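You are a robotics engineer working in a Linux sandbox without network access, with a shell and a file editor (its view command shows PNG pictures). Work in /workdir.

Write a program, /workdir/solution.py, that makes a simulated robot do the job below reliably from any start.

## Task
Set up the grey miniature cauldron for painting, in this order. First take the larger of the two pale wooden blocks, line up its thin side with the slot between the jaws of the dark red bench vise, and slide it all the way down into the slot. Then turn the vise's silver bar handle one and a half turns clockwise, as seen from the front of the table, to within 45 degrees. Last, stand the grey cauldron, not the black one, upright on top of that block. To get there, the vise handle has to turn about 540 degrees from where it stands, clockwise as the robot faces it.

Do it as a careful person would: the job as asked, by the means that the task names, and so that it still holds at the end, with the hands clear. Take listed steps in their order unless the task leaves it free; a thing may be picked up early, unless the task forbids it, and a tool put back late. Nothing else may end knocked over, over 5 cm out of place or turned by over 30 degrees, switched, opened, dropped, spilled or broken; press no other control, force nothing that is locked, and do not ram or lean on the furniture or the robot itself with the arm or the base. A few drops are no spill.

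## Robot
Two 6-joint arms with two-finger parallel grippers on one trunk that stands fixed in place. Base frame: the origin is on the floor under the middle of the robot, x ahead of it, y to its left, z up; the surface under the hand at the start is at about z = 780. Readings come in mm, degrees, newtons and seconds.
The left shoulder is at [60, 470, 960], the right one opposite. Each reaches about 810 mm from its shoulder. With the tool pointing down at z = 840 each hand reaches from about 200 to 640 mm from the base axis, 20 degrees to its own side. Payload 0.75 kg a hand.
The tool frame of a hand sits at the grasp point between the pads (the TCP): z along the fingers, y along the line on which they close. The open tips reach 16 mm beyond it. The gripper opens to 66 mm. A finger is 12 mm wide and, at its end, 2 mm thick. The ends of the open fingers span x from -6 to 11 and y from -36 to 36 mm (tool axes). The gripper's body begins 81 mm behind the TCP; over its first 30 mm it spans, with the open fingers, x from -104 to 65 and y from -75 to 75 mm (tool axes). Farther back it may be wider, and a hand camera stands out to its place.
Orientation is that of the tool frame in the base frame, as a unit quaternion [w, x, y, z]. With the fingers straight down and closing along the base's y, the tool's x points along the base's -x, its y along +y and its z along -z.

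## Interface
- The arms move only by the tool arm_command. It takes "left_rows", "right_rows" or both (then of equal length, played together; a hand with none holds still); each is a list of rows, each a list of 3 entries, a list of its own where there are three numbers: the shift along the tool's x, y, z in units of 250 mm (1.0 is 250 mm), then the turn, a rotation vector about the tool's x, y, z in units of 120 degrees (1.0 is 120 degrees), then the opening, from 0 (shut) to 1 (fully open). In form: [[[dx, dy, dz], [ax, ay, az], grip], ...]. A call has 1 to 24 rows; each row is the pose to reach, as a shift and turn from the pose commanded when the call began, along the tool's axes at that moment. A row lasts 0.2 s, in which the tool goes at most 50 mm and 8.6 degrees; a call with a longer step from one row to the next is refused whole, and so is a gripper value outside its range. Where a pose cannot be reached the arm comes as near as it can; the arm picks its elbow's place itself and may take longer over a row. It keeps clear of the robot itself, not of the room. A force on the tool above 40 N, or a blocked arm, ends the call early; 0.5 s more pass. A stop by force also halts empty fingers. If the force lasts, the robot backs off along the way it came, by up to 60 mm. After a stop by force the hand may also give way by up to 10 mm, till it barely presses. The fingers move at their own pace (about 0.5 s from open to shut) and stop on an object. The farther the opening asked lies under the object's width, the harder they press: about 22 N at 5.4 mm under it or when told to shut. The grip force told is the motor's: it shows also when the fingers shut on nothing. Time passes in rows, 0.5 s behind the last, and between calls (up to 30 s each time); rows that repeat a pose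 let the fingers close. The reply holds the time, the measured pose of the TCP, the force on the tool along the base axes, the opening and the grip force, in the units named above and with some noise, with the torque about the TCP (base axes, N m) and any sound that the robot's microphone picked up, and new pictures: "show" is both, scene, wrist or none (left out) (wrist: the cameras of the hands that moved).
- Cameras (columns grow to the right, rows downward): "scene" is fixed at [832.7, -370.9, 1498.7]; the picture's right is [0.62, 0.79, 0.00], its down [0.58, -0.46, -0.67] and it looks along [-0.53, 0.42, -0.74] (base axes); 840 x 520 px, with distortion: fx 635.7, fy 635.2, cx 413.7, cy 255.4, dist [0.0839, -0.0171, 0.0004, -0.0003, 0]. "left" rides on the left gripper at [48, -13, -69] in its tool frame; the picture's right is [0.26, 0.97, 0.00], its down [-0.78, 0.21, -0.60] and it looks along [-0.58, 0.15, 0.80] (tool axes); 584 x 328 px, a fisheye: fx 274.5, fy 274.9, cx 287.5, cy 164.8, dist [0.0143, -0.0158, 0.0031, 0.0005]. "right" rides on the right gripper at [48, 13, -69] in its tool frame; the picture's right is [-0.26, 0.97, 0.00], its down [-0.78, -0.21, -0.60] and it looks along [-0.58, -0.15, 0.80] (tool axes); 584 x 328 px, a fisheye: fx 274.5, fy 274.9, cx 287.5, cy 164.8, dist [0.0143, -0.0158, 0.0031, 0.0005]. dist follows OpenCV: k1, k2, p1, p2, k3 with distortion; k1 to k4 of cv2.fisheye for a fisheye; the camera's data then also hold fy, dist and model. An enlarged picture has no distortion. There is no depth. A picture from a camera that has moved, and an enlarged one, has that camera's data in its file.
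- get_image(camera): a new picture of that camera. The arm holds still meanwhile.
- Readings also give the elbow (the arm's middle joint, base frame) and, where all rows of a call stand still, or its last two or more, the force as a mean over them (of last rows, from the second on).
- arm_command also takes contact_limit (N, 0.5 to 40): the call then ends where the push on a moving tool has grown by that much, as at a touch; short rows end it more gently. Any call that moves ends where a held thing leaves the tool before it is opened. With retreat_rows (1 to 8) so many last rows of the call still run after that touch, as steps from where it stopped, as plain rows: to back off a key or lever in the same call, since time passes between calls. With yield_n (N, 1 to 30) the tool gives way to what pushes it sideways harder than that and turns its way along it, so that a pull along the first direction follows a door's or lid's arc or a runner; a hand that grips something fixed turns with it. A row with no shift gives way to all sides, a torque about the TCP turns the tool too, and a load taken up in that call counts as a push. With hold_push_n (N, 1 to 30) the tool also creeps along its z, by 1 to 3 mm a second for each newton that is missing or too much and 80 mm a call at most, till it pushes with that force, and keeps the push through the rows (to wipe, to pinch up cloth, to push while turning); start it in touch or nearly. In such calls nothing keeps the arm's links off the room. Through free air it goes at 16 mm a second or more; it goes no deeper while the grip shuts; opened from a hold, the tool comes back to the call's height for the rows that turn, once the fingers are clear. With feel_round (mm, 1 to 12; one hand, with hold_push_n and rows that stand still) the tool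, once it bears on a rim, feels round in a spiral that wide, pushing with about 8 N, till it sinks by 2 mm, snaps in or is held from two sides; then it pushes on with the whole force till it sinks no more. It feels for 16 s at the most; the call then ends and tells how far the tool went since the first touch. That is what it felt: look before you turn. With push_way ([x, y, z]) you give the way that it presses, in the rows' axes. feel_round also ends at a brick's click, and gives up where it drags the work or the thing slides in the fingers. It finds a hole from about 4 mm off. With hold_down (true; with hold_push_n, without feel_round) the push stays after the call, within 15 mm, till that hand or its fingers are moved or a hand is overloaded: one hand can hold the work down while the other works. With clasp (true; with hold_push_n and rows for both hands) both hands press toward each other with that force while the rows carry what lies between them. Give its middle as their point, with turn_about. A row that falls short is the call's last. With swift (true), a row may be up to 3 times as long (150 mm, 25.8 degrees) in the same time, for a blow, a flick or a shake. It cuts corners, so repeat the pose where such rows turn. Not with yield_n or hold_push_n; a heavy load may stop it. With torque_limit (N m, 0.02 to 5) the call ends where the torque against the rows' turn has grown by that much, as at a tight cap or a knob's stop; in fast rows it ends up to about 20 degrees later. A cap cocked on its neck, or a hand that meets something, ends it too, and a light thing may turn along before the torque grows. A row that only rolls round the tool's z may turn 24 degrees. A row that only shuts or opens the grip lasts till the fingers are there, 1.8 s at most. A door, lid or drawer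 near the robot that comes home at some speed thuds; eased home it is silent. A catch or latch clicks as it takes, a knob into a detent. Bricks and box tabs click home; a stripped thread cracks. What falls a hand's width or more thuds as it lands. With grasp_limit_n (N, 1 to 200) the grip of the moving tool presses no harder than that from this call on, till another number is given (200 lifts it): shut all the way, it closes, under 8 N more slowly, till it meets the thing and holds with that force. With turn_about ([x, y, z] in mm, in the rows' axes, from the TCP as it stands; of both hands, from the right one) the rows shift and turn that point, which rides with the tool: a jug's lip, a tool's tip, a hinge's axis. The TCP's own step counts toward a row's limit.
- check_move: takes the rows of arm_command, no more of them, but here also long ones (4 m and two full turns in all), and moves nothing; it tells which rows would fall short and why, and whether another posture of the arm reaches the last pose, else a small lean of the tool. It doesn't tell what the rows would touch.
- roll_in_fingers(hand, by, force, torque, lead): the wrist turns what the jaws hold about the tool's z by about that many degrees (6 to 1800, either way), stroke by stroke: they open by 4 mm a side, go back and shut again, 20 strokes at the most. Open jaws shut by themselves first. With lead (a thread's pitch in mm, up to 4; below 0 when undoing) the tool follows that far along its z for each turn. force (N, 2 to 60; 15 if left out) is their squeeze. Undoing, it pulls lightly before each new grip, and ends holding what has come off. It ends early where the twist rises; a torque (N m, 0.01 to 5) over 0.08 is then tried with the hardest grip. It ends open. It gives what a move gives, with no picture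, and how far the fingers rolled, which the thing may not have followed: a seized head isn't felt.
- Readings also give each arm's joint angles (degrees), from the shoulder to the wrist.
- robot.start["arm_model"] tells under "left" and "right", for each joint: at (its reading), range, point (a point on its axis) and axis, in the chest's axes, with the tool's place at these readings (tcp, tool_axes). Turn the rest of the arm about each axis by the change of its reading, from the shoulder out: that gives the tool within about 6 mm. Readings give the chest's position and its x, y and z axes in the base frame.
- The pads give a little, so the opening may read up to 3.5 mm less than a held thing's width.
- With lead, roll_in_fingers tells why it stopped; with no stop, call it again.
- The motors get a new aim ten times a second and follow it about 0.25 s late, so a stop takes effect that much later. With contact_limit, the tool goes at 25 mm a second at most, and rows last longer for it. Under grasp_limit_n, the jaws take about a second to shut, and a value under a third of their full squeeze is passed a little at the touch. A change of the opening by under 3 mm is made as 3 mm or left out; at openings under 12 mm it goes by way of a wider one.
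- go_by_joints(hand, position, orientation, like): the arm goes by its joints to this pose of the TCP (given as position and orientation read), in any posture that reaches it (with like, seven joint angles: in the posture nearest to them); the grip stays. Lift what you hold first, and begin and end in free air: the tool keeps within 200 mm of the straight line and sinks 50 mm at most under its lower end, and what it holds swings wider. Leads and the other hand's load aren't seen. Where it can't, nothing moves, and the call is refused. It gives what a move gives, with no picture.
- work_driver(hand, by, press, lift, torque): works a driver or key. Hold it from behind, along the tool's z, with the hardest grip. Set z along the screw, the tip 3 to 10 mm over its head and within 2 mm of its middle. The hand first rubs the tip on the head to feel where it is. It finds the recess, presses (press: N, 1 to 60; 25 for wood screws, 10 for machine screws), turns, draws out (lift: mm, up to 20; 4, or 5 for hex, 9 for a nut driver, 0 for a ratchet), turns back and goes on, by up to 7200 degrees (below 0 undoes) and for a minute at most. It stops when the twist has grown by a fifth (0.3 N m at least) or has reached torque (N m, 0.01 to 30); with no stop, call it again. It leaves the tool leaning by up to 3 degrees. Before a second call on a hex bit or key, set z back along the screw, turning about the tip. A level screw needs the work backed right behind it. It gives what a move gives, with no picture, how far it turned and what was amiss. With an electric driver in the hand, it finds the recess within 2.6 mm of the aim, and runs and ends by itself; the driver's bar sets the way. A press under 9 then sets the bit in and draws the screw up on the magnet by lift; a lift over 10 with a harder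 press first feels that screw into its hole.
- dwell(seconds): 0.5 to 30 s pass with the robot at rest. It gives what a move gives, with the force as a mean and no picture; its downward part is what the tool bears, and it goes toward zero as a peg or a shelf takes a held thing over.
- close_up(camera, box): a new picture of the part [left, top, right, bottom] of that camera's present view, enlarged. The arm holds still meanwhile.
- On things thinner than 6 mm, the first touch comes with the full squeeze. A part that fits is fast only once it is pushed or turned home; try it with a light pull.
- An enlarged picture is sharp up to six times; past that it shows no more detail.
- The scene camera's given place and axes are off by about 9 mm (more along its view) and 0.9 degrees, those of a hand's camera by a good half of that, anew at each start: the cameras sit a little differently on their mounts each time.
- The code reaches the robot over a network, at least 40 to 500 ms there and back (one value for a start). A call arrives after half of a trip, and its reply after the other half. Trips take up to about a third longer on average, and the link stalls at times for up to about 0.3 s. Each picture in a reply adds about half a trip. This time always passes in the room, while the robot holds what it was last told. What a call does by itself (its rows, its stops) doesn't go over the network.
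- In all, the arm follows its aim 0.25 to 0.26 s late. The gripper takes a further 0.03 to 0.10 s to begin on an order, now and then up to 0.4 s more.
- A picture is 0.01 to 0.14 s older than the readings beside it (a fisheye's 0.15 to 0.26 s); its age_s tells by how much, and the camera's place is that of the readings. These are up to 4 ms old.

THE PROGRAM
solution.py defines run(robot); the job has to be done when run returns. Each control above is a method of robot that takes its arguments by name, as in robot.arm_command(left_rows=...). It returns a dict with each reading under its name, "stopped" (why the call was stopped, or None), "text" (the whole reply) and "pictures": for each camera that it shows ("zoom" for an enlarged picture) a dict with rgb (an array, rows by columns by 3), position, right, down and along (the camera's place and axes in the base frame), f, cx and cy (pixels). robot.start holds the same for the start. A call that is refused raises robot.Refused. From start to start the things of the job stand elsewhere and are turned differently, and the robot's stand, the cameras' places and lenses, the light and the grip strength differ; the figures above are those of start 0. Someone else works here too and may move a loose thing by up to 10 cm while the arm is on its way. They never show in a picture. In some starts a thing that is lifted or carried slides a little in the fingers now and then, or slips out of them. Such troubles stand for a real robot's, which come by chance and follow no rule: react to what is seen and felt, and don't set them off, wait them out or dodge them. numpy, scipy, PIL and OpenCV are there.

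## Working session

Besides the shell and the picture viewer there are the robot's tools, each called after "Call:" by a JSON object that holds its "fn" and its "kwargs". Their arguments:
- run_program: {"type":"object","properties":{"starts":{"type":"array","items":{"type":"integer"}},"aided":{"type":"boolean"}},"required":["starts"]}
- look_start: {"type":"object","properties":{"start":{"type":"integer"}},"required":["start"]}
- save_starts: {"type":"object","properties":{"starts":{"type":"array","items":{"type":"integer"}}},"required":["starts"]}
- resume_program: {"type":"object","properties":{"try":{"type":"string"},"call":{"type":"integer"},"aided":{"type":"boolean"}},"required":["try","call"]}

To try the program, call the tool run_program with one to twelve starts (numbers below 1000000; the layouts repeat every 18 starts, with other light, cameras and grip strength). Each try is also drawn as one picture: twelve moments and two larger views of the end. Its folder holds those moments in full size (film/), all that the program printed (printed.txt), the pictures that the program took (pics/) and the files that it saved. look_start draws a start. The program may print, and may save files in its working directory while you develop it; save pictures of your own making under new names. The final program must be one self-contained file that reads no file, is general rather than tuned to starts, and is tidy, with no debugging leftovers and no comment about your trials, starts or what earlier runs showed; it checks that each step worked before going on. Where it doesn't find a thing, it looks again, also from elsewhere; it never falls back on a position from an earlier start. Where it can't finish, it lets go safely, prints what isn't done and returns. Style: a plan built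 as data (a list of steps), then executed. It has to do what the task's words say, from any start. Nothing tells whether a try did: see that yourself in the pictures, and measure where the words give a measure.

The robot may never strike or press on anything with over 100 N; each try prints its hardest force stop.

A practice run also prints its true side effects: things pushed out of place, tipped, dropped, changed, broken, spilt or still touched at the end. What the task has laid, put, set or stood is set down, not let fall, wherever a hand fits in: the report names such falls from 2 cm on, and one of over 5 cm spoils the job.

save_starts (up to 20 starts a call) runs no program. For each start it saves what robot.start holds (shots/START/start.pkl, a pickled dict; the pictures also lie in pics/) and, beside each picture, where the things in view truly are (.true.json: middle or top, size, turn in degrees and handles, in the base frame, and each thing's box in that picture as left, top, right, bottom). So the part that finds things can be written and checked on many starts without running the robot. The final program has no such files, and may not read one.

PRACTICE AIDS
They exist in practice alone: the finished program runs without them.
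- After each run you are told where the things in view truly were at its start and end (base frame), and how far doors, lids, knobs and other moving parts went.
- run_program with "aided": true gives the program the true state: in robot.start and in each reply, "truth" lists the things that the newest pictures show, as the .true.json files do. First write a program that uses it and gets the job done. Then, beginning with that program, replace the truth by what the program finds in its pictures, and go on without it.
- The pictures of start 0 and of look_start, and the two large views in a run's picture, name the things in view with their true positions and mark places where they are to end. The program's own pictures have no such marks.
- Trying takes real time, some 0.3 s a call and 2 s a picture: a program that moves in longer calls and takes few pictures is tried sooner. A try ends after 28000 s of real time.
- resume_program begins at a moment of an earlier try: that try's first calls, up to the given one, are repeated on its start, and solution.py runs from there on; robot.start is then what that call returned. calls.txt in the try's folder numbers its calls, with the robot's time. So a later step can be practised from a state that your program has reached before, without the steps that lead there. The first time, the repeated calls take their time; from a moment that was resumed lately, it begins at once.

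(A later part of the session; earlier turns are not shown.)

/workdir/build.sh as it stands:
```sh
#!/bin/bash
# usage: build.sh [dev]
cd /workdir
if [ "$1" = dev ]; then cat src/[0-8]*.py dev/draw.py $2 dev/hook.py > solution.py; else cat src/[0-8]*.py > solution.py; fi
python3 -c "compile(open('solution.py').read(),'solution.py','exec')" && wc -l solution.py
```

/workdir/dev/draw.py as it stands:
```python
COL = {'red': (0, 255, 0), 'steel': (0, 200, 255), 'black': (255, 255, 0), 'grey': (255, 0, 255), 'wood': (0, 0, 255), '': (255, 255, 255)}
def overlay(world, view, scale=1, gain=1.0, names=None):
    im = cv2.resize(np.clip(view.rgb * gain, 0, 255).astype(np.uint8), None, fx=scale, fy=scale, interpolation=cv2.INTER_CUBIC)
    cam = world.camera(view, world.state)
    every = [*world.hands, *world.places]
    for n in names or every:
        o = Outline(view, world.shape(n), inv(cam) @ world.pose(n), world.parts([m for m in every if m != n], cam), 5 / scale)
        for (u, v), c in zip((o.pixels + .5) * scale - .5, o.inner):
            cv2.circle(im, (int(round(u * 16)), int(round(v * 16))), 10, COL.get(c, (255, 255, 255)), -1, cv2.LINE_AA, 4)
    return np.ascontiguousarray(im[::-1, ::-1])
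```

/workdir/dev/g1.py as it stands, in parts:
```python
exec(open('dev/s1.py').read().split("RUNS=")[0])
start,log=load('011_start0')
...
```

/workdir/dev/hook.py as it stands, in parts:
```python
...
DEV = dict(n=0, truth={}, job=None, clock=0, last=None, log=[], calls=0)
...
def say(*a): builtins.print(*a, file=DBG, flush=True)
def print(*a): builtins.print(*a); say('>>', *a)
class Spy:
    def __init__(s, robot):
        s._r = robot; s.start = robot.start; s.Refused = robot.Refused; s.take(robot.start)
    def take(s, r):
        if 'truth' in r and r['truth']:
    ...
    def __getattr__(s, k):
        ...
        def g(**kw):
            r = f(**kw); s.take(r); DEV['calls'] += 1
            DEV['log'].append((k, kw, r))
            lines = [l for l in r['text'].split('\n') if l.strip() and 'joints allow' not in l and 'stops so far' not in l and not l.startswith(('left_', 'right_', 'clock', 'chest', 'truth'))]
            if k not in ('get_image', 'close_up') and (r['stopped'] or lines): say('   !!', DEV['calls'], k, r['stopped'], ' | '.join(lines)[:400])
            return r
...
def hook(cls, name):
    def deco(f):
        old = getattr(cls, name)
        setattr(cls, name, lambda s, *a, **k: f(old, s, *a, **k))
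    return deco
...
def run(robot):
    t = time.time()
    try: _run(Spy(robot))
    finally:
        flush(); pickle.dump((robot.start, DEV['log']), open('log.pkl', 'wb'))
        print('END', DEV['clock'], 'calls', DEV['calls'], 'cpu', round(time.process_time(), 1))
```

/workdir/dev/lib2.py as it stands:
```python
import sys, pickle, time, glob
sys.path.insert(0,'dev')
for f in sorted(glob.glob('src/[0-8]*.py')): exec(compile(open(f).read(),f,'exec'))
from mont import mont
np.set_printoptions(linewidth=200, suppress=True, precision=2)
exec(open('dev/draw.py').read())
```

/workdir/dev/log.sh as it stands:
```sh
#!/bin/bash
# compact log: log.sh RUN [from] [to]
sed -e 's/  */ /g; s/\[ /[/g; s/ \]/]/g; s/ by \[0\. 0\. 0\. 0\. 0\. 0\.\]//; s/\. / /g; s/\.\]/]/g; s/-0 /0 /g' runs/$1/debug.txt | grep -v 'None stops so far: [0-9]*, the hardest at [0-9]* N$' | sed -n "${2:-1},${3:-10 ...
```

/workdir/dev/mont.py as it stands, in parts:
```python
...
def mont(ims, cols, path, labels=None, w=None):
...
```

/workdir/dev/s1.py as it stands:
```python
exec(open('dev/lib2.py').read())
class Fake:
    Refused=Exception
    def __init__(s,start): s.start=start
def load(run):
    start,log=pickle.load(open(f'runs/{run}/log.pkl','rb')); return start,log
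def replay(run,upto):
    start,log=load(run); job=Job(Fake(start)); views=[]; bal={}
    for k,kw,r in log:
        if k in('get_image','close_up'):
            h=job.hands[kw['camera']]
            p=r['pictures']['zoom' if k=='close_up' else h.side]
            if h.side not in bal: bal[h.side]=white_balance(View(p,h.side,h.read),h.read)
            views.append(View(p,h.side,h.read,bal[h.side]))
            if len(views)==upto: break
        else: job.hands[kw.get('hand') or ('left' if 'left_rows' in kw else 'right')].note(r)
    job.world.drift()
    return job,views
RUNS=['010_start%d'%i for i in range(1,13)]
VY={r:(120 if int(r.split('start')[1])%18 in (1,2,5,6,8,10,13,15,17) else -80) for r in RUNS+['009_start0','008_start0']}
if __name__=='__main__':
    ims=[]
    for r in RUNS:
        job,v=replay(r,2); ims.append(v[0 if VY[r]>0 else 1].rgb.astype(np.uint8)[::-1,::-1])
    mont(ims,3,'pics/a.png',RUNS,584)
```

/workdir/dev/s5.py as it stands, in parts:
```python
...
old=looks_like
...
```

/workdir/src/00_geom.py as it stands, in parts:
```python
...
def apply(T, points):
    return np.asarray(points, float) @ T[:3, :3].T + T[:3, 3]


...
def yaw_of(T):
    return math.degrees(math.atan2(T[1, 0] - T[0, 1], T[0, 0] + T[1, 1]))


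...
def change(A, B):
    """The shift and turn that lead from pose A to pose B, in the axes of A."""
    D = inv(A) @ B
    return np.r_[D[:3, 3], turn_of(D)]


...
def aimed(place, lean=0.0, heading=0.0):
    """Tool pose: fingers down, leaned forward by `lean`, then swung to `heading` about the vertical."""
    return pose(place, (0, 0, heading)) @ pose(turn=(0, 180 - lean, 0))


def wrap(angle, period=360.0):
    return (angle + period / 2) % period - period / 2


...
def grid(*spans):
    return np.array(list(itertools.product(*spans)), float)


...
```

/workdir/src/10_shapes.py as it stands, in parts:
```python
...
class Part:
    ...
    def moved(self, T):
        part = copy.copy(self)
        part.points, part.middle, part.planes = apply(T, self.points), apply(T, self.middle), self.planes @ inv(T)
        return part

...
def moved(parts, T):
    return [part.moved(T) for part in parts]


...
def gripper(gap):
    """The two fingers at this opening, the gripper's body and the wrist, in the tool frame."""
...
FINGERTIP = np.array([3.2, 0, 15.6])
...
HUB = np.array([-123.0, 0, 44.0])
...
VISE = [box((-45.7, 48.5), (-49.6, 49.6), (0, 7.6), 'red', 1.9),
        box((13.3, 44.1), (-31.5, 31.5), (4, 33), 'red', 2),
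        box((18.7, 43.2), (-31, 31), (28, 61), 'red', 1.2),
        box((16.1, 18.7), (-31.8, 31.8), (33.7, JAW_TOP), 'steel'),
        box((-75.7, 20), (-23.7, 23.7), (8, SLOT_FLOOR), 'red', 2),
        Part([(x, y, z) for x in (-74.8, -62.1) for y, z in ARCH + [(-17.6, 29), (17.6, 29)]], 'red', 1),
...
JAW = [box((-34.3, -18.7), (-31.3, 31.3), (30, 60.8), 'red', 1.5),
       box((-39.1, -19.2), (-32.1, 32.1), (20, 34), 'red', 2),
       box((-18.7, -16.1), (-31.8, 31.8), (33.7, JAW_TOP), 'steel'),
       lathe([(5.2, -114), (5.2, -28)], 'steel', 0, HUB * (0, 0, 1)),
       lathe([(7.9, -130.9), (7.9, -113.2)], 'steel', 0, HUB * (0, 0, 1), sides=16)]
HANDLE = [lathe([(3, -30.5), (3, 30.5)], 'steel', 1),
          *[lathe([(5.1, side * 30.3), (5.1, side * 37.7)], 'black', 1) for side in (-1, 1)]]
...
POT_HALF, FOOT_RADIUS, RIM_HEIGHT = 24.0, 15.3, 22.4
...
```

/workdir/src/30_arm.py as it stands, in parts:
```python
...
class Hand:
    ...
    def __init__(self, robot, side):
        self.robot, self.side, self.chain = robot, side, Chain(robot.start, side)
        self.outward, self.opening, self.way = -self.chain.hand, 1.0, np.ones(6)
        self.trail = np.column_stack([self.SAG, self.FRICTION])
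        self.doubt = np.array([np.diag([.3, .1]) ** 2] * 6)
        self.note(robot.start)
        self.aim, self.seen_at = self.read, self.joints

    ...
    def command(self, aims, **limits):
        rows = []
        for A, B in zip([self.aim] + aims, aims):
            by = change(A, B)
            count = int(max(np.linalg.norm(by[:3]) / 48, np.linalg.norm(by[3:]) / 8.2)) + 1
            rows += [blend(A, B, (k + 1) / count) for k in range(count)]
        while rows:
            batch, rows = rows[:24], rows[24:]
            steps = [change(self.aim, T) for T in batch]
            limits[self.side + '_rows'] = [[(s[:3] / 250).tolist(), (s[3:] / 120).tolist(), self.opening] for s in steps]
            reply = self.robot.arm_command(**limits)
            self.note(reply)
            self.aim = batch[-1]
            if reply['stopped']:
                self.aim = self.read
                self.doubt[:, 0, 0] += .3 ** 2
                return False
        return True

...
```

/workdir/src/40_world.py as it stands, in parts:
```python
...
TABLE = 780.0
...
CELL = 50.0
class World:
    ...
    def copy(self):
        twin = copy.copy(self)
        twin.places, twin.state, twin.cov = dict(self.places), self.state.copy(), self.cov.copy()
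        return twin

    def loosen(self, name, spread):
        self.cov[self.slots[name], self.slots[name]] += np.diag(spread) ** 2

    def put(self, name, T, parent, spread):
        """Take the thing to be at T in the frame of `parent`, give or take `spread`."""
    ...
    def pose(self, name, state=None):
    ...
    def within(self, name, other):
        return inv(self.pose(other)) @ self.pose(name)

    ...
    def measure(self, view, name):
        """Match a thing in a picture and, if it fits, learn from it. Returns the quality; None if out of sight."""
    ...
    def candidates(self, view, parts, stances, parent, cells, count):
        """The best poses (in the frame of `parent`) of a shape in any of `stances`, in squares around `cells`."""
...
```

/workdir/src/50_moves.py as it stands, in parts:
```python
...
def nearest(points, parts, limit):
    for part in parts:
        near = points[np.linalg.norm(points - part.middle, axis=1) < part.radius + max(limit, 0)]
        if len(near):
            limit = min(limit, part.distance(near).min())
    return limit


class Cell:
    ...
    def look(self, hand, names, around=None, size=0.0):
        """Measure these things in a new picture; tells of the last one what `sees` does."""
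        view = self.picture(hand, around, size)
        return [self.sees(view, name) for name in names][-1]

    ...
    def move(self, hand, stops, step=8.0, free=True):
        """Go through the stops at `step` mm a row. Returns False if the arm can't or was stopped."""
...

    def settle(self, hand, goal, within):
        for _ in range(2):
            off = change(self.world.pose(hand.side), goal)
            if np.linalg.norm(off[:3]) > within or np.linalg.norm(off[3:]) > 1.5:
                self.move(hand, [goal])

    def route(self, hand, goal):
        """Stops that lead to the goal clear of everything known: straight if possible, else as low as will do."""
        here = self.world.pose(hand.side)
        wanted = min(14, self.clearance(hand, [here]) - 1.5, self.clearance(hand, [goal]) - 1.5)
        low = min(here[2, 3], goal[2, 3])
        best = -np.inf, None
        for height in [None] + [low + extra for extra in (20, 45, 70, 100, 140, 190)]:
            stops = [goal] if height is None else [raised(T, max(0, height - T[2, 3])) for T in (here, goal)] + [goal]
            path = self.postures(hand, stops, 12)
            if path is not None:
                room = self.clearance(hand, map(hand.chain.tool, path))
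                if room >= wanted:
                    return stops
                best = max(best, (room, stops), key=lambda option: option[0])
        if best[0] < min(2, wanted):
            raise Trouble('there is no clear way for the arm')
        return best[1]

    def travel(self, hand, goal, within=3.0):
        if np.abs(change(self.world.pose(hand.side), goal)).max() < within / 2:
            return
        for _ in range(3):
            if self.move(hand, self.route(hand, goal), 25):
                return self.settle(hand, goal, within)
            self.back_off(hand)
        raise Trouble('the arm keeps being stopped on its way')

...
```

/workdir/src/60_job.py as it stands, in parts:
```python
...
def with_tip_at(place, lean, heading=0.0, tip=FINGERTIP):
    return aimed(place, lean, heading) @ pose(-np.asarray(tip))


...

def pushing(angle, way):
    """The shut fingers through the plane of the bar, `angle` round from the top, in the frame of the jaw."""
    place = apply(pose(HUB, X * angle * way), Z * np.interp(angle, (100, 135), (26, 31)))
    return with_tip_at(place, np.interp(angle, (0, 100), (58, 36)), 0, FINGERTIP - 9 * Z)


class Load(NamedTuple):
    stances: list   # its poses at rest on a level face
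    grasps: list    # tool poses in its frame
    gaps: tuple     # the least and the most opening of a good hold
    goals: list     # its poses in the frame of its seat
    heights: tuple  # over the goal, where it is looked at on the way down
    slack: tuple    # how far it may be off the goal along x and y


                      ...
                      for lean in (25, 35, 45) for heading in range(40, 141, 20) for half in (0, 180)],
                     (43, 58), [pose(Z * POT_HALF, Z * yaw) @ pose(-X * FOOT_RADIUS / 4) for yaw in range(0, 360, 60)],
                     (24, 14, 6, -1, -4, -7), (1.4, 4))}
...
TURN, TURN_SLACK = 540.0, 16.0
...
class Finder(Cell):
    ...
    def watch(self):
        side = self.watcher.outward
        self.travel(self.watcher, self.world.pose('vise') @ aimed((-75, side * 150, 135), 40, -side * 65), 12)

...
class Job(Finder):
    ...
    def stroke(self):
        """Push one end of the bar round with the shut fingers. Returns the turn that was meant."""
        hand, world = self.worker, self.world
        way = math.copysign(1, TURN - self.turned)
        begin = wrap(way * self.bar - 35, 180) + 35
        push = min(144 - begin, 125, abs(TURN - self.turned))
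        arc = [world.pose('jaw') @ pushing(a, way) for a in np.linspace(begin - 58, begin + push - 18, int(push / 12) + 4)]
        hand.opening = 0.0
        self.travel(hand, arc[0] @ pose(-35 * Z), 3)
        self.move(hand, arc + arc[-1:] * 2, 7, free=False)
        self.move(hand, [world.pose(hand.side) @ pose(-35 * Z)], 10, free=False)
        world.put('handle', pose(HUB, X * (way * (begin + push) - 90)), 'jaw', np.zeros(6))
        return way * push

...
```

```bash
cd /workdir; python3 - <<'E'
s=open('/workdir/dev/hook.py').read()
s=s.replace("""        s._r = robot; s.start = robot.start; s.Refused = robot.Refused; s.take(robot.start)
""","""        s._r = robot; s.start = robot.start; s.Refused = robot.Refused; s.old = []
        if 'REPLAY' in globals():
            s.start, log = pickle.load(open('/workdir/runs/%s/log.pkl' % REPLAY[0], 'rb')); s.old = log[:REPLAY[1]]
        DEV['start'] = s.start; s.take(s.start)
""")
s=s.replace("""            r = f(**kw); s.take(r); DEV['calls'] += 1
""","""            if s.old: name, kw, r = s.old.pop(0); assert name == k, (name, k, DEV['calls'])
            else: r = f(**kw)
            DEV['calls'] += 1; s.take(r)
""")
s=s.replace("pickle.dump((robot.start, DEV['log'])","pickle.dump((DEV['start'], DEV['log'])")
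open('/workdir/dev/hook.py','w').write(s)
E
cat > dev/x1.py <<'E'
REPLAY = ('012_start1', 58)
_stroke = Job.stroke
def stroke(self):
    if self.turned < 30: return _stroke(self)
    hand, world = self.worker, self.world
    self.travel(self.watcher, world.pose('vise') @ aimed((-150, -170, 120), 40, 85), 12)
    begin = wrap(self.bar - 35, 180) + 35
    hand.opening = 0.0
    at = lambda a: world.pose('jaw') @ pushing(a, 1)
    self.travel(hand, at(begin - 58) @ pose(-35 * Z), 3)
    for a in (begin - 58, -50, -25, -10, 5, 20):
        ok = self.move(hand, [at(a)], 7, free=False)
        say('angle', a, 'tip', apply(world.within(hand.side, 'jaw'), FINGERTIP))
        self.look(self.watcher, ['vise'], apply(world.pose('vise'), (-150, 0, 60)), 200)
        say('handle', DEV['truth'].get('vise handle', {}).get('now'))
        if not ok: break
    raise SystemExit
Job.stroke = stroke
E
./build.sh dev dev/x1.py
```

```text
1365 solution.py
```

Call:
{"fn": "resume_program", "kwargs": {"try": "012_start1", "call": 58, "aided": true}}

```text
start 1: the program ran to its end; ended at 126 s after 12 calls; force stops 1, the hardest at 40 N; side effects: vise screw is still touched; picture: runs/013_start1/film.png
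truly, at the start (base frame, mm): wooden block middle [410.0, 150.0, 800.0], turned -90.0 degrees; vise jaws top [631.0, 120.0, 810.0], turned -90.0 degrees; vise handle middle [531.0, 120.0, 824.0], turned to 0.0 degrees (shut -1440.0, open 3720.0); miniature cauldron middle [410.0, 30.0, 804.0], turned -90.0 degrees; grey cauldron bail middle [428.0, 30.0, 813.0], turned to -115.0 degrees (shut -115.0, open 115.0); vise jaw middle [605.0, 120.0, 824.0], slid to 0.0 (shut 31.0, open -12.0); wooden disc middle [538.0, 380.0, 785.0], turned -90.0 degrees; short dowel middle [606.0, 292.0, 784.0], turned -1.0 degrees; short dowel middle [600.0, 312.0, 784.0], turned 2.0 degrees; short dowel middle [612.0, 272.0, 784.0], turned -4.0 degrees; craft stick middle [555.0, 50.0, 781.0], turned -2.0 degrees; blank card tag middle [525.0, -65.0, 780.0], turned -87.0 degrees; craft stick middle [559.0, 34.0, 781.0], turned -1.0 degrees; craft stick middle [555.0, 18.0, 781.0], turned 1.0 degrees; craft stick middle [559.0, 2.0, 781.0], turned 2.0 degrees; rubber stamp middle [600.0, -50.0, 818.0], turned -85.0 degrees
truly, at the end (base frame, mm): wooden block middle [632.0, 121.0, 830.0], turned -89.0 degrees; vise jaws top [631.0, 120.0, 810.0], turned -90.0 degrees; vise handle middle [532.0, 120.0, 824.0], turned to 98.0 degrees (shut -1440.0, open 3720.0); miniature cauldron middle [410.0, 30.0, 804.0], turned -90.0 degrees; vise jaw middle [606.0, 120.0, 824.0], slid to 0.8 (shut 31.0, open -12.0); craft stick middle [555.0, 50.0, 781.0], turned -2.0 degrees; grey cauldron bail middle [428.0, 30.0, 813.0], turned to -115.0 degrees (shut -115.0, open 115.0); blank card tag middle [525.0, -65.0, 780.0], turned -87.0 degrees; craft stick middle [559.0, 34.0, 781.0], turned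 -1.0 degrees; craft stick middle [555.0, 18.0, 781.0], turned 1.0 degrees; rubber stamp middle [600.0, -50.0, 818.0], turned -85.0 degrees; craft stick middle [559.0, 2.0, 781.0], turned 2.0 degrees; short dowel middle [612.0, 272.0, 784.0], turned -4.0 degrees; short dowel middle [606.0, 292.0, 784.0], turned -1.0 degrees; ink pad middle [595.0, -210.0, 788.0], turned -90.0 degrees; short dowel middle [600.0, 312.0, 784.0], turned 2.0 degrees
truly, parts that move: vise handle turns from -1440 (shut) to 3720 (open) degrees: 0 at the start, 0 to 98 on the way, 98 at the end; grey cauldron bail turns from -115 (shut) to 115 (open) degrees: -115 at the start, -115 to -115 on the way, -115 at the end; vise jaw slides from 31 (shut) to -12 (open) mm: 0 at the start, 0 to 0.8 on the way, 0.8 at the end; sanding disc turns from 0 (shut) to 360 (open) degrees: 0 at the start, 0 to 0 on the way, 0 at the end; turntable plate turns from 0 (shut) to 360 (open) degrees: -0 at the start, -0 to -0 on the way, -0 at the end
END 125.9 calls 70 cpu 25.5
```

```bash
cd /workdir; dev/log.sh 013_start1 | tail -32 | grep -v '^ *vise' | cut -c1-150; ls runs/013_start1/v*.jpg | tail -6; python3 - <<'E'
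import sys,glob,cv2
sys.path.insert(0,'dev'); from mont import mont
fs=sorted(glob.glob('runs/013_start1/v*.jpg'))[-6:]
mont([cv2.imread(f)[...,::-1] for f in fs],3,'pics/a.png',None,440)
E
```

```text
 handle 0.55 by [0.2 -0.2 0.1 -0.4 0 0] at [-122.9 0 44] [65.6 0 0] true 65.9
== end read_bar True 66
== stroke call 58
 move r 16 to [482.1 -52.2 900.6] off [4 -2 -4.3] q [35 37 75 42 49 -74] F [-17.7, -11.9, 0.0] gap 66.0 
 move l 3 to [474 153.1 848.4] off [-1.7 0.1 -1.4] q [52 31 108 -91 42 127] F [1.9, -0.8, 5.5] gap 0.0 
 move l 6 to [503.8 153.2 830.1] off [0.2 -2.6 2.3] q [49 36 102 -93 40 127] F [-9.4, 7.7, 6.1] gap 0.0 
angle -82.39651998793809 tip [-115.1 23.1 45]
 pic 28 right call 62 t 118.3
handle 65.9
 move l 2 to [503.8 147.1 843.3] off [-2.3 -2.7 -5.6] q [50 36 101 -89 40 123] F [1.1, 0.7, -14.1] gap 0.0 
angle -50 tip [-117.8 17.3 50.1]
 pic 29 right call 64 t 120.2
handle 74.7
 move l 3 to [503.9 137.9 850.1] off [-4.1 0.7 -9.3] q [51 36 100 -86 40 120] F [-2.6, 4.2, -13.0] gap 0.0 
angle -25 tip [-119.7 11.8 53.1]
 pic 30 right call 66 t 122.0
handle 84.5
 move l 3 to [504 131.3 852.1] off [-6.3 1.6 -8.1] q [51 36 99 -84 41 118] F [-14.3, 15.8, -12.6] gap 0.0 
angle -10 tip [-121.9 6.4 56.3]
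 pic 31 right call 68 t 123.9
handle 93.4
 !! 69 arm_command stopped in row 4 (left hand): the force on the tool passed its limit at 40 N (the readings are from after the stop); the commanded 
 move l 2 to [504.2 124.2 852.5] off [-6.2 6.2 -8.7] q [52 36 97 -80 42 114] F [-2.0, -0.6, 2.3] gap 0.0 STOPPED
angle 5 tip [-121.7 4.6 56]
 pic 32 right call 70 t 125.9
handle 97.9
>> END 125.9 calls 70 cpu 25.5
runs/013_start1/v027.jpg
runs/013_start1/v028.jpg
runs/013_start1/v029.jpg
runs/013_start1/v030.jpg
runs/013_start1/v031.jpg
runs/013_start1/v032.jpg
```

View /workdir/pics/a.png

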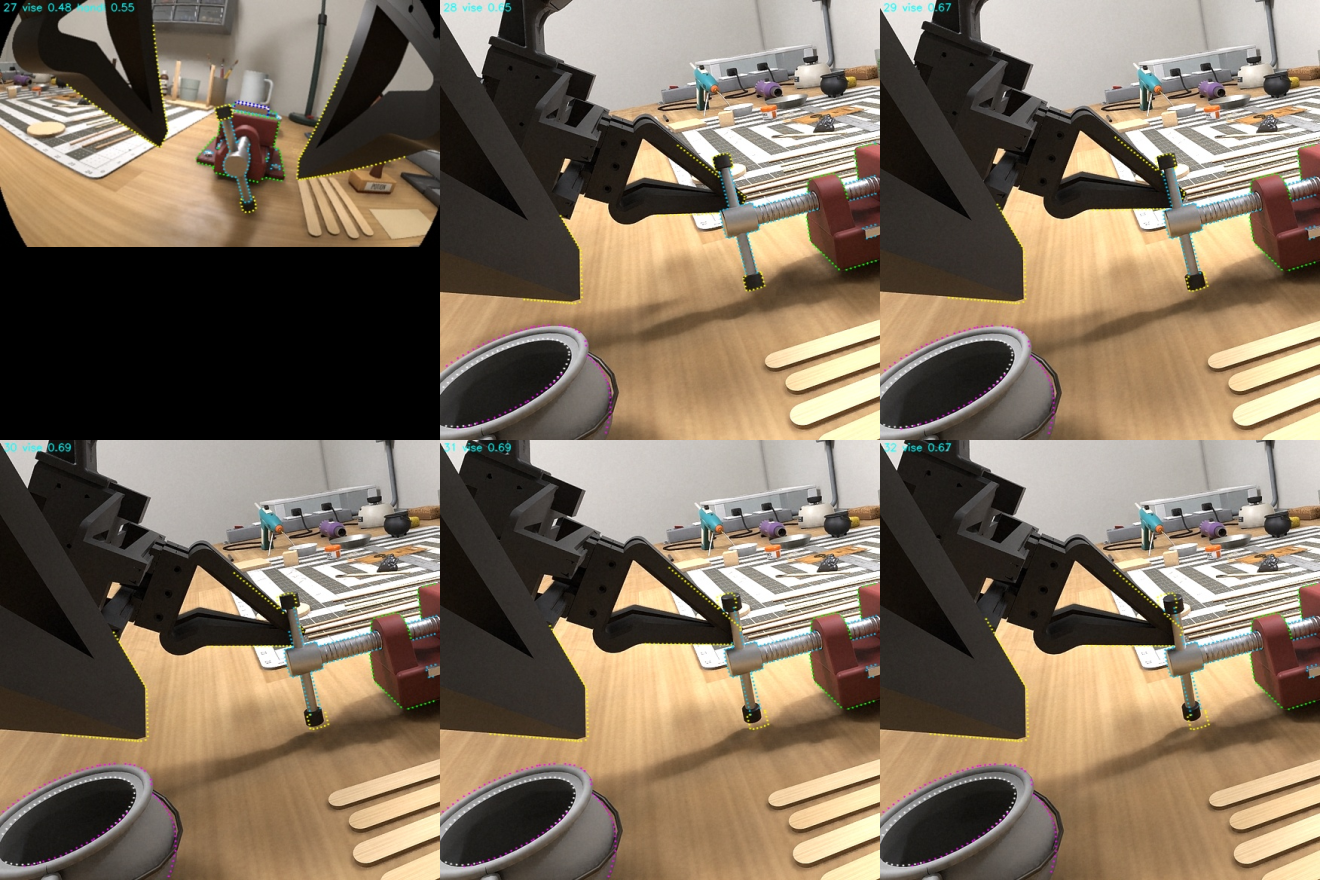

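```bash
cd /workdir; python3 - <<'E'
s=open('src/60_job.py').read()
a=s.index("def pushing("); b=s.index("class Load(")
s=s[:a]+'''# Rows of the bar's angle, clockwise from upright, and of the y and z, from the hub, of the fingers that push it.
STROKE = np.array([(-80, 49, 22), (-48, 36, 24), (-30, 28, 29), (0, 10, 31), (30, -6, 30), (60, -18, 22),
                   (90, -25, 9), (120, -26, -6), (145, -24, -18)], float)


def pushing(angle, way):
    """The shut fingers, in the frame of the jaw, that have pushed the bar to this angle; way -1 mirrors it."""
    y, z = (np.interp(angle, STROKE[:, 0], column) for column in STROKE.T[1:])
    return with_tip_at(HUB + (0, way * y, z), 36, 0, FINGERTIP - 9 * Z)


'''+s[b:]
s=s.replace("""(43, 58), [pose(Z * POT_HALF, Z * yaw) @ pose(-X * FOOT_RADIUS / 4) for yaw in range(0, 360, 60)],""","""(43, 58), [pose((-(-1) ** k * FOOT_RADIUS / 4, 0, POT_HALF), Z * 60 * k) for k in range(6)],""")
s=s.replace("""        begin = wrap(way * self.bar - 35, 180) + 35
        push = min(144 - begin, 125, abs(TURN - self.turned))
        arc = [world.pose('jaw') @ pushing(a, way) for a in np.linspace(begin - 58, begin + push - 18, int(push / 12) + 4)]
""","""        begin = wrap(way * self.bar - 42, 180) + 42
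        push = min(STROKE[-1, 0] - begin, 125, abs(TURN - self.turned))
        arc = [world.pose('jaw') @ pushing(a, way) for a in np.linspace(begin - 32, begin + push, int(push / 12) + 4)]
""")
s=s.replace("40, -side * 65), 12)","40, -side * 65), 20)")
open('src/60_job.py','w').write(s)
s=open('src/50_moves.py').read()
a=s.index("    def settle(self"); b=s.index("    def route(self")
s=s[:a]+'''    def is_at(self, hand, goal, within):
        off = change(self.world.pose(hand.side), goal)
        return np.linalg.norm(off[:3]) <= within and np.linalg.norm(off[3:]) <= max(1.5, within / 3)

    def settle(self, hand, goal, within):
        for _ in range(2):
            if not self.is_at(hand, goal, within):
                self.move(hand, [goal])

'''+s[b:]
s=s.replace("        if np.abs(change(self.world.pose(hand.side), goal)).max() < within / 2:\n","        if self.is_at(hand, goal, within) and abs(hand.opening - hand.asked) < .01:\n")
open('src/50_moves.py','w').write(s)
s=open('src/30_arm.py').read()
s=s.replace("        self.outward, self.opening, self.way = -self.chain.hand, 1.0, np.ones(6)\n","        self.outward, self.way = -self.chain.hand, np.ones(6)\n        self.opening = self.asked = 1.0\n")
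s=s.replace("            self.aim = batch[-1]\n","            self.aim, self.asked = batch[-1], self.opening\n")
open('src/30_arm.py','w').write(s)
E
cat > dev/q1.py <<'E'
exec(open('dev/lib2.py').read())
def dist(A,B): return min(nearest(dense(A),B,30),nearest(dense(B),A,30))
def dense(parts): return np.vstack([np.vstack([np.linspace(a,b,25) for a,b in itertools.combinations(p.points[::max(1,len(p.points)//12)],2)]) for p in parts])
out=[]
for a in (-80,-65,-48,-30,-15,0,15,30,45,60,75,90,105,120,145):
    G=moved(gripper(0.)[:4],pushing(a,1))
    hit=[b for b in range(-90,170,2) if abs(b-a)<70 and dist(G,moved([HANDLE[0],HANDLE[2]],pose(HUB,X*(b+90))))<0]
    out.append('%d:%s hub%.1f'%(a,max(hit) if hit else None,dist(G,JAW[-2:])))
print(' | '.join(out))
E
python3 dev/q1.py; ./build.sh dev
```

```text
-80:None hub30.0 | -65:None hub30.0 | -48:-52 hub26.5 | -30:-30 hub18.4 | -15:-12 hub12.2 | 0:2 hub10.3 | 15:14 hub9.8 | 30:28 hub9.4 | 45:46 hub8.1 | 60:64 hub9.5 | 75:82 hub11.1 | 90:98 hub12.0 | 105:114 hub8.6 | 120:130 hub7.1 | 145:148 hub4.0
1356 solution.py
```

Call:
{"fn": "run_program", "kwargs": {"starts": [1,4,5,7], "aided": true}}

```text
start 1: the program ran to its end; ended at 218 s after 123 calls; force stops 0; side effects: none; picture: runs/014_start1/film.png
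truly, at the start (base frame, mm): wooden block middle [410.0, 150.0, 800.0], turned -90.0 degrees; vise jaws top [631.0, 120.0, 810.0], turned -90.0 degrees; vise handle middle [531.0, 120.0, 824.0], turned to 0.0 degrees (shut -1440.0, open 3720.0); miniature cauldron middle [410.0, 30.0, 804.0], turned -90.0 degrees; grey cauldron bail middle [428.0, 30.0, 813.0], turned to -115.0 degrees (shut -115.0, open 115.0); vise jaw middle [605.0, 120.0, 824.0], slid to 0.0 (shut 31.0, open -12.0); wooden disc middle [538.0, 380.0, 785.0], turned -90.0 degrees; short dowel middle [606.0, 292.0, 784.0], turned -1.0 degrees; short dowel middle [600.0, 312.0, 784.0], turned 2.0 degrees; short dowel middle [612.0, 272.0, 784.0], turned -4.0 degrees; craft stick middle [555.0, 50.0, 781.0], turned -2.0 degrees; blank card tag middle [525.0, -65.0, 780.0], turned -87.0 degrees; craft stick middle [559.0, 34.0, 781.0], turned -1.0 degrees; craft stick middle [555.0, 18.0, 781.0], turned 1.0 degrees; craft stick middle [559.0, 2.0, 781.0], turned 2.0 degrees; rubber stamp middle [600.0, -50.0, 818.0], turned -85.0 degrees
truly, at the end (base frame, mm): wooden block middle [633.0, 120.0, 830.0], turned -89.0 degrees; vise jaws top [631.0, 120.0, 810.0], turned -90.0 degrees; vise handle middle [536.0, 120.0, 824.0], turned to 524.6 degrees (shut -1440.0, open 3720.0); miniature cauldron middle [639.0, 121.0, 874.0], turned -33.0 degrees; wooden disc middle [538.0, 380.0, 785.0], turned -90.0 degrees; right outlet switch middle [590.0, -335.0, 824.0], turned to 12.0 degrees (shut -12.0, open 12.0); ink pad middle [595.0, -210.0, 788.0], turned -90.0 degrees; short dowel middle [600.0, 312.0, 784.0], turned 2.0 degrees; short dowel middle [606.0, 292.0, 784.0], turned -1.0 degrees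; short dowel middle [612.0, 272.0, 784.0], turned -4.0 degrees; grey cauldron bail middle [649.0, 135.0, 883.0], turned to -115.0 degrees (shut -115.0, open 115.0); vise jaw middle [609.0, 120.0, 824.0], slid to 4.4 (shut 31.0, open -12.0); blank card tag middle [525.0, -65.0, 780.0], turned -87.0 degrees; craft stick middle [555.0, 50.0, 781.0], turned -2.0 degrees; craft stick middle [559.0, 34.0, 781.0], turned -1.0 degrees; rubber stamp middle [600.0, -50.0, 818.0], turned -85.0 degrees
truly, parts that move: vise handle turns from -1440 (shut) to 3720 (open) degrees: 0 at the start, 0 to 532.1 on the way, 524.6 at the end; grey cauldron bail turns from -115 (shut) to 115 (open) degrees: -115 at the start, -115 to -115 on the way, -115 at the end; vise jaw slides from 31 (shut) to -12 (open) mm: 0 at the start, 0 to 4.4 on the way, 4.4 at the end; sanding disc turns from 0 (shut) to 360 (open) degrees: 0 at the start, 0 to 0 on the way, 0 at the end; turntable plate turns from 0 (shut) to 360 (open) degrees: -0 at the start, -0 to -0 on the way, -0 at the end; sander switch turns from -12 (shut) to 12 (open) degrees: -12 at the start, -12 to -12 on the way, -12 at the end; right outlet switch turns from -12 (shut) to 12 (open) degrees: 12 at the start, 12 to 12 on the way, 12 at the end
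Done. The handle has turned 525 degrees.
END 218.1 calls 123 cpu 58.6

start 4: the program crashed; ended at 38 s after 22 calls; force stops 0; side effects: none; picture: runs/014_start4/film.png
truly, at the start (base frame, mm): wooden block middle [410.0, -50.0, 800.0], turned -90.0 degrees; vise jaws top [631.0, -80.0, 810.0], turned -90.0 degrees; vise handle middle [531.0, -80.0, 824.0], turned to 0.0 degrees (shut -1440.0, open 3720.0); miniature cauldron middle [410.0, -170.0, 804.0], turned -90.0 degrees; grey cauldron bail middle [428.0, -170.0, 813.0], turned to -115.0 degrees (shut -115.0, open 115.0); blank card tag middle [525.0, -265.0, 780.0], turned -87.0 degrees; craft stick middle [555.0, -182.0, 781.0], turned 1.0 degrees; craft stick middle [555.0, -150.0, 781.0], turned -2.0 degrees; craft stick middle [559.0, -198.0, 781.0], turned 2.0 degrees; craft stick middle [559.0, -166.0, 781.0], turned -1.0 degrees; wooden disc middle [538.0, 180.0, 785.0], turned -90.0 degrees; vise jaw middle [605.0, -80.0, 824.0], slid to 0.0 (shut 31.0, open -12.0); rubber stamp middle [600.0, -250.0, 818.0], turned -85.0 degrees; short dowel middle [600.0, 112.0, 784.0], turned 2.0 degrees; short dowel middle [606.0, 92.0, 784.0], turned -1.0 degrees; short dowel middle [612.0, 72.0, 784.0], turned -4.0 degrees
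truly, at the end (base frame, mm): wooden block middle [410.0, -50.0, 800.0], turned -90.0 degrees; vise jaws top [631.0, -80.0, 810.0], turned -90.0 degrees; vise handle middle [531.0, -80.0, 824.0], turned to 0.0 degrees (shut -1440.0, open 3720.0); miniature cauldron middle [410.0, -170.0, 804.0], turned -90.0 degrees; grey cauldron bail middle [428.0, -170.0, 813.0], turned to -115.0 degrees (shut -115.0, open 115.0); vise jaw middle [605.0, -80.0, 824.0], slid to 0.0 (shut 31.0, open -12.0); craft stick middle [555.0, -150.0, 781.0], turned -2.0 degrees; craft stick middle [559.0, -166.0, 781.0], turned -1.0 degrees; craft stick middle [555.0, -182.0, 781.0], turned 1.0 degrees; wooden disc middle [538.0, 180.0, 785.0], turned -90.0 degrees; craft stick middle [559.0, -198.0, 781.0], turned 2.0 degrees; blank card tag middle [525.0, -265.0, 780.0], turned -87.0 degrees; short dowel middle [600.0, 112.0, 784.0], turned 2.0 degrees; rubber stamp middle [600.0, -250.0, 818.0], turned -85.0 degrees; short dowel middle [606.0, 92.0, 784.0], turned -1.0 degrees; short dowel middle [612.0, 72.0, 784.0], turned -4.0 degrees
truly, parts that move: vise handle turns from -1440 (shut) to 3720 (open) degrees: 0 at the start, 0 to 0 on the way, 0 at the end; grey cauldron bail turns from -115 (shut) to 115 (open) degrees: -115 at the start, -115 to -115 on the way, -115 at the end; vise jaw slides from 31 (shut) to -12 (open) mm: 0 at the start, 0 to 0 on the way, 0 at the end; right outlet switch turns from -12 (shut) to 12 (open) degrees: 12 at the start, 12 to 12 on the way, 12 at the end
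  return _methods._mean(a, axis=axis, dtype=dtype,
  ret = um.true_divide(
solution.py:1250: RuntimeWarning: invalid value encountered in cast
  im = cv2.resize(np.clip(view.rgb * gain, 0, 255).astype(np.uint8), None, fx=scale, fy=scale, interpolation=cv2.INTER_CUBIC)
END 37.2 calls 22 cpu 19.9
Traceback (most recent call last):
  File "solution.py", line 1353, in run
    try: _run(Spy(robot))
         ~~~~^^^^^^^^^^^^
  File "solution.py", line 1240, in run
    step.do(job, *step.things)
    ~~~~~~~^^^^^^^^^^^^^^^^^^^
  File "solution.py", line 947, in find_vise
    views = [self.calibrate(hand) for hand in self.hands.values()]
             ~~~~~~~~~~~~~~^^^^^^
  File "solution.py", line 936, in calibrate
    best = max(best, (trial.measure(view, hand.side) or 0, trial), key=lambda option: round(option[0], 1))
                      ~~~~~~~~~~~~~^^^^^^^^^^^^^^^^^
  File "solution.py", line 1305, in <lambda>
    setattr(cls, name, lambda s, *a, **k: f(old, s, *a, **k))
                                          ~^^^^^^^^^^^^^^^^^
  File "solution.py", line 1317, in _
    q = old(s, view, name, *a)
  File "solution.py", line 647, in measure
    fit = locate(view, self.parts(names, self.pose(name)), prior, cov, self.others(view, *names))
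  File "solution.py", line 390, in locate
    fits.append(refine(view, parts, prior, cov, prior @ pose(by[:3], by[3:]), others, (5, 3, 2, 1.2)))
                ~~~~~~^^^^^^^^^^^^^^^^^^^^^^^^^^^^^^^^^^^^^^^^^^^^^^^^^^^^^^^^^^^^^^^^^^^^^^^^^^^^^^^
  File "solution.py", line 352, in refine
    outline = Outline(view, parts, T, others, 4 * max(1, view.focal / 600))
  File "solution.py", line 284, in __init__
    each = [part.edges(spacing / view.focal) for part in parts]
            ~~~~~~~~~~^^^^^^^^^^^^^^^^^^^^^^
  File "solution.py", line 146, in edges
    at = np.arange(spacing / 2, ends[-1], spacing)
ValueError: arange: cannot compute length

start 5: the program ran to its end; ended at 255 s after 146 calls; force stops 0; side effects: none; picture: runs/014_start5/film.png
truly, at the start (base frame, mm): wooden block middle [410.0, 150.0, 800.0], turned -90.0 degrees; vise jaws top [631.0, 120.0, 810.0], turned -90.0 degrees; vise handle middle [531.0, 120.0, 824.0], turned to 0.0 degrees (shut -1440.0, open 3720.0); miniature cauldron middle [410.0, 30.0, 804.0], turned -90.0 degrees; grey cauldron bail middle [428.0, 30.0, 813.0], turned to -115.0 degrees (shut -115.0, open 115.0); blank card tag middle [525.0, -65.0, 780.0], turned -87.0 degrees; craft stick middle [559.0, 2.0, 781.0], turned 2.0 degrees; craft stick middle [555.0, 18.0, 781.0], turned 1.0 degrees; rubber stamp middle [600.0, -50.0, 818.0], turned -85.0 degrees; craft stick middle [559.0, 34.0, 781.0], turned -1.0 degrees; craft stick middle [555.0, 50.0, 781.0], turned -2.0 degrees; ink pad middle [595.0, -210.0, 788.0], turned -90.0 degrees; wooden disc middle [538.0, 380.0, 785.0], turned -90.0 degrees; vise jaw middle [605.0, 120.0, 824.0], slid to 0.0 (shut 31.0, open -12.0); short dowel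 middle [600.0, 312.0, 784.0], turned 2.0 degrees; short dowel middle [606.0, 292.0, 784.0], turned -1.0 degrees
truly, at the end (base frame, mm): wooden block middle [632.0, 120.0, 830.0], turned -89.0 degrees; vise jaws top [631.0, 120.0, 810.0], turned -90.0 degrees; vise handle middle [536.0, 120.0, 824.0], turned to 533.0 degrees (shut -1440.0, open 3720.0); miniature cauldron middle [638.0, 118.0, 874.0], turned -30.0 degrees; wooden disc middle [538.0, 380.0, 785.0], turned -90.0 degrees; right outlet switch middle [590.0, -335.0, 824.0], turned to 12.0 degrees (shut -12.0, open 12.0); ink pad middle [595.0, -210.0, 788.0], turned -90.0 degrees; short dowel middle [600.0, 312.0, 784.0], turned 2.0 degrees; short dowel middle [606.0, 292.0, 784.0], turned -1.0 degrees; short dowel middle [612.0, 272.0, 784.0], turned -4.0 degrees; grey cauldron bail middle [647.0, 134.0, 883.0], turned to -115.0 degrees (shut -115.0, open 115.0); vise jaw middle [609.0, 120.0, 824.0], slid to 4.4 (shut 31.0, open -12.0); blank card tag middle [525.0, -65.0, 780.0], turned -87.0 degrees; craft stick middle [555.0, 50.0, 781.0], turned -2.0 degrees; rubber stamp middle [600.0, -50.0, 818.0], turned -85.0 degrees; craft stick middle [559.0, 34.0, 781.0], turned -1.0 degrees
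truly, parts that move: vise handle turns from -1440 (shut) to 3720 (open) degrees: 0 at the start, 0 to 533.6 on the way, 533 at the end; grey cauldron bail turns from -115 (shut) to 115 (open) degrees: -115 at the start, -115 to -115 on the way, -115 at the end; vise jaw slides from 31 (shut) to -12 (open) mm: 0 at the start, 0 to 4.4 on the way, 4.4 at the end; right outlet switch turns from -12 (shut) to 12 (open) degrees: 12 at the start, 12 to 12 on the way, 12 at the end; sanding disc turns from 0 (shut) to 360 (open) degrees: 0 at the start, 0 to 0 on the way, 0 at the end; turntable plate turns from 0 (shut) to 360 (open) degrees: -0 at the start, -0 to -0 on the way, -0 at the end; sander switch turns from -12 (shut) to 12 (open) degrees: -12 at the start, -12 to -12 on the way, -12 at the end
Done. The handle has turned 533 degrees.
END 255.1 calls 146 cpu 67.5

start 7: the program ran to its end; ended at 270 s after 129 calls; force stops 0; side effects: none; picture: runs/014_start7/film.png
truly, at the start (base frame, mm): wooden block middle [410.0, -50.0, 800.0], turned -90.0 degrees; vise jaws top [631.0, -80.0, 810.0], turned -90.0 degrees; vise handle middle [531.0, -80.0, 824.0], turned to 0.0 degrees (shut -1440.0, open 3720.0); miniature cauldron middle [410.0, -170.0, 804.0], turned -90.0 degrees; grey cauldron bail middle [428.0, -170.0, 813.0], turned to -115.0 degrees (shut -115.0, open 115.0); wooden disc middle [538.0, 180.0, 785.0], turned -90.0 degrees; vise jaw middle [605.0, -80.0, 824.0], slid to 0.0 (shut 31.0, open -12.0); short dowel middle [600.0, 112.0, 784.0], turned 2.0 degrees; short dowel middle [606.0, 92.0, 784.0], turned -1.0 degrees; short dowel middle [612.0, 72.0, 784.0], turned -4.0 degrees; craft stick middle [555.0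, -150.0, 781.0], turned -2.0 degrees; craft stick middle [559.0, -166.0, 781.0], turned -1.0 degrees; craft stick middle [555.0, -182.0, 781.0], turned 1.0 degrees; craft stick middle [559.0, -198.0, 781.0], turned 2.0 degrees; blank card tag middle [525.0, -265.0, 780.0], turned -87.0 degrees; rubber stamp middle [600.0, -250.0, 818.0], turned -85.0 degrees
truly, at the end (base frame, mm): wooden block middle [632.0, -79.0, 830.0], turned -90.0 degrees; vise jaws top [631.0, -80.0, 810.0], turned -90.0 degrees; vise handle middle [536.0, -80.0, 824.0], turned to 551.0 degrees (shut -1440.0, open 3720.0); miniature cauldron middle [635.0, -79.0, 874.0], turned -147.0 degrees; blank card tag middle [525.0, -265.0, 780.0], turned -87.0 degrees; wooden disc middle [538.0, 180.0, 785.0], turned -90.0 degrees; rubber stamp middle [600.0, -250.0, 818.0], turned -85.0 degrees; craft stick middle [559.0, -198.0, 781.0], turned 2.0 degrees; craft stick middle [555.0, -182.0, 781.0], turned 1.0 degrees; ink pad middle [595.0, -410.0, 788.0], turned -90.0 degrees; craft stick middle [559.0, -166.0, 781.0], turned -1.0 degrees; craft stick middle [555.0, -150.0, 781.0], turned -2.0 degrees; short dowel middle [600.0, 112.0, 784.0], turned 2.0 degrees; grey cauldron bail middle [645.0, -94.0, 883.0], turned to -115.0 degrees (shut -115.0, open 115.0); vise jaw middle [610.0, -80.0, 824.0], slid to 4.6 (shut 31.0, open -12.0); wooden cube middle [615.0, 515.0, 795.0], turned -105.0 degrees
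truly, parts that move: vise handle turns from -1440 (shut) to 3720 (open) degrees: 0 at the start, 0 to 551 on the way, 551 at the end; grey cauldron bail turns from -115 (shut) to 115 (open) degrees: -115 at the start, -115 to -115 on the way, -115 at the end; vise jaw slides from 31 (shut) to -12 (open) mm: 0 at the start, 0 to 4.6 on the way, 4.6 at the end; turntable plate turns from 0 (shut) to 360 (open) degrees: -0 at the start, -0 to -0 on the way, -0 at the end; sanding disc turns from 0 (shut) to 360 (open) degrees: 0 at the start, 0 to 0 on the way, 0 at the end
Done. The handle has turned 551 degrees.
END 269.9 calls 129 cpu 62.6
```

```bash
cd /workdir; dev/log.sh 014_start4 | cut -c1-130 | grep -v '^ *\(left\|right\) 0'; python3 - <<'E'
import sys,glob,cv2
sys.path.insert(0,'dev'); from mont import mont
fs=['runs/014_start4/v%03d.jpg'%i for i in (2,4,6,8)]
mont([cv2.imread(f)[...,::-1] for f in fs],2,'pics/a.png',None,584)
E
```

```text
 pic 1 left call 5 t 5.0
 pic 2 left call 6 t 5.0
 pic 3 right call 7 t 5.0
 pic 4 right call 8 t 5.0
 vise 0.39 by [-6.5 -4.5 7.8 0.1 -0.8 -2] at [636.2 -64.7 797] 3.2 trial
 pic 5 left call 13 t 22.2
 pic 6 left call 14 t 22.2
 pic 7 right call 15 t 22.2
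 pic 8 right call 16 t 22.2
 pic 9 left call 21 t 37.2
 pic 10 left call 22 t 37.2
>> END 37.2 calls 22 cpu 19.9
```

View /workdir/pics/a.png

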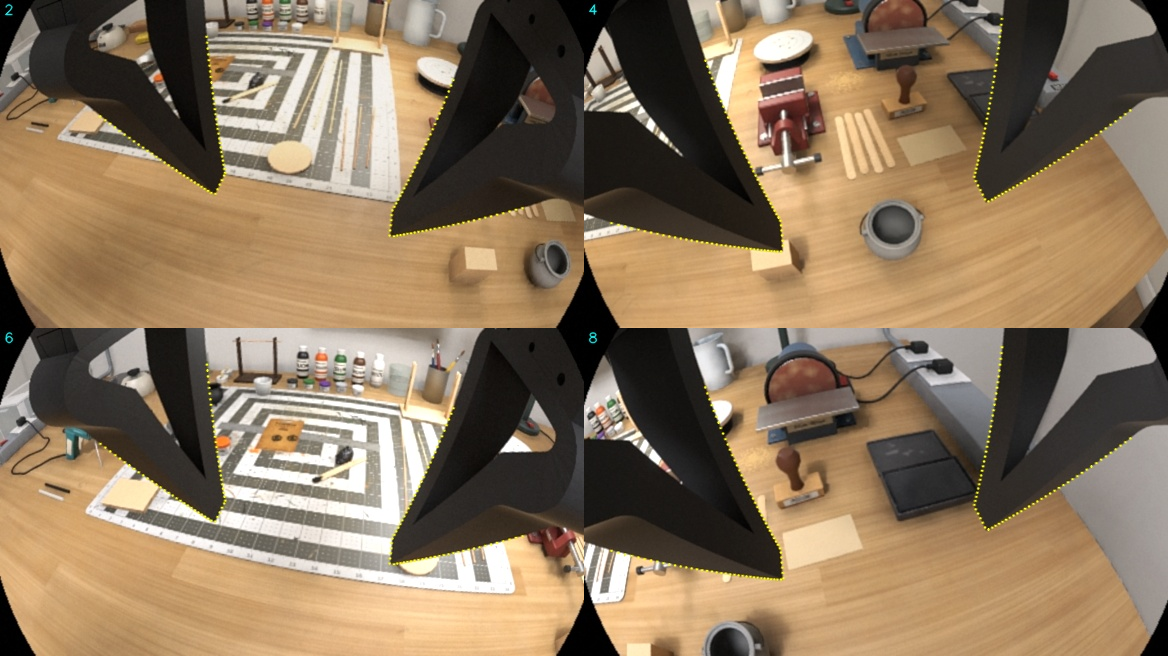

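```bash
cd /workdir; cat > dev/v1.py <<'E'
exec(open('dev/s1.py').read().split("RUNS=")[0])
job,views=replay('014_start4',4)
view=views[3]; w=job.world
best=(0,None)
for depth in (0,-6,6,-12,12):
    t=w.copy(); t.state[t.slots['right camera']][:3]+=view.mount[:3,2]*depth
    best=max(best,(t.measure(view,'right') or 0,t),key=lambda o:round(o[0],1))
w=job.world=best[1]
stances=[pose((0,0,TABLE+dz),(0,0,yaw)) for yaw in range(-55,60,10) for dz in(-15,15)]
cells=grid(np.arange(450,801,CELL),np.arange(-400,401,CELL),(0,))
ims=[]
for T in w.candidates(view,VISE+JAW,stances,'base',cells,6):
    t=w.copy(); t.put('vise',T,'base',(25,25,15,.3,.3,12)); q=t.measure(view,'vise') or 0
    print(T[:3,3],round(yaw_of(T)),'%.2f'%q,t.pose('vise')[:3,3],round(yaw_of(t.pose('vise')),1))
    if q>.35:
        ims.append(overlay(t,view,4,1.2,['vise','jaw'])[200:760,560:1060])
        for it in range(3):
            t.loosen('vise',(8,8,8,1,1,4)); q=t.measure(view,'vise'); print('    again %.2f'%q,t.pose('vise')[:3,3],round(yaw_of(t.pose('vise')),1), t.state[t.slots['right']])
        ims.append(overlay(t,view,4,1.2,['vise','jaw'])[200:760,560:1060])
mont(ims[:2],2,'pics/a.png',None,500)
E
python3 dev/v1.py
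```

```text
[650. -60. 795.] 5 0.38 [642.37 -65.54 796.53] 3.1
    again 0.41 [639.48 -66.03 796.92] 2.3 [ 0.    0.11  0.08 -0.27  0.44 -0.51]
    again 0.46 [634.82 -66.59 798.21] 2.3 [-0.01  0.09  0.07  0.19  0.77 -0.54]
    again 0.56 [634.34 -66.6  797.12] 2.0 [-0.02  0.08  0.06  0.38  0.91 -0.56]
[650. -65. 795.] -5 0.33 [650. -65. 795.] -5.0
[682.5 -50.  765. ] 5 0.19 [682.5 -50.  765. ] 5.0
[672.5 -52.5 765. ] 5 0.19 [672.5 -52.5 765. ] 5.0
[722.5 -50.  765. ] 35 0.15 [722.5 -50.  765. ] 35.0
[725.  -47.5 765. ] 5 0.21 [725.  -47.5 765. ] 5.0
```

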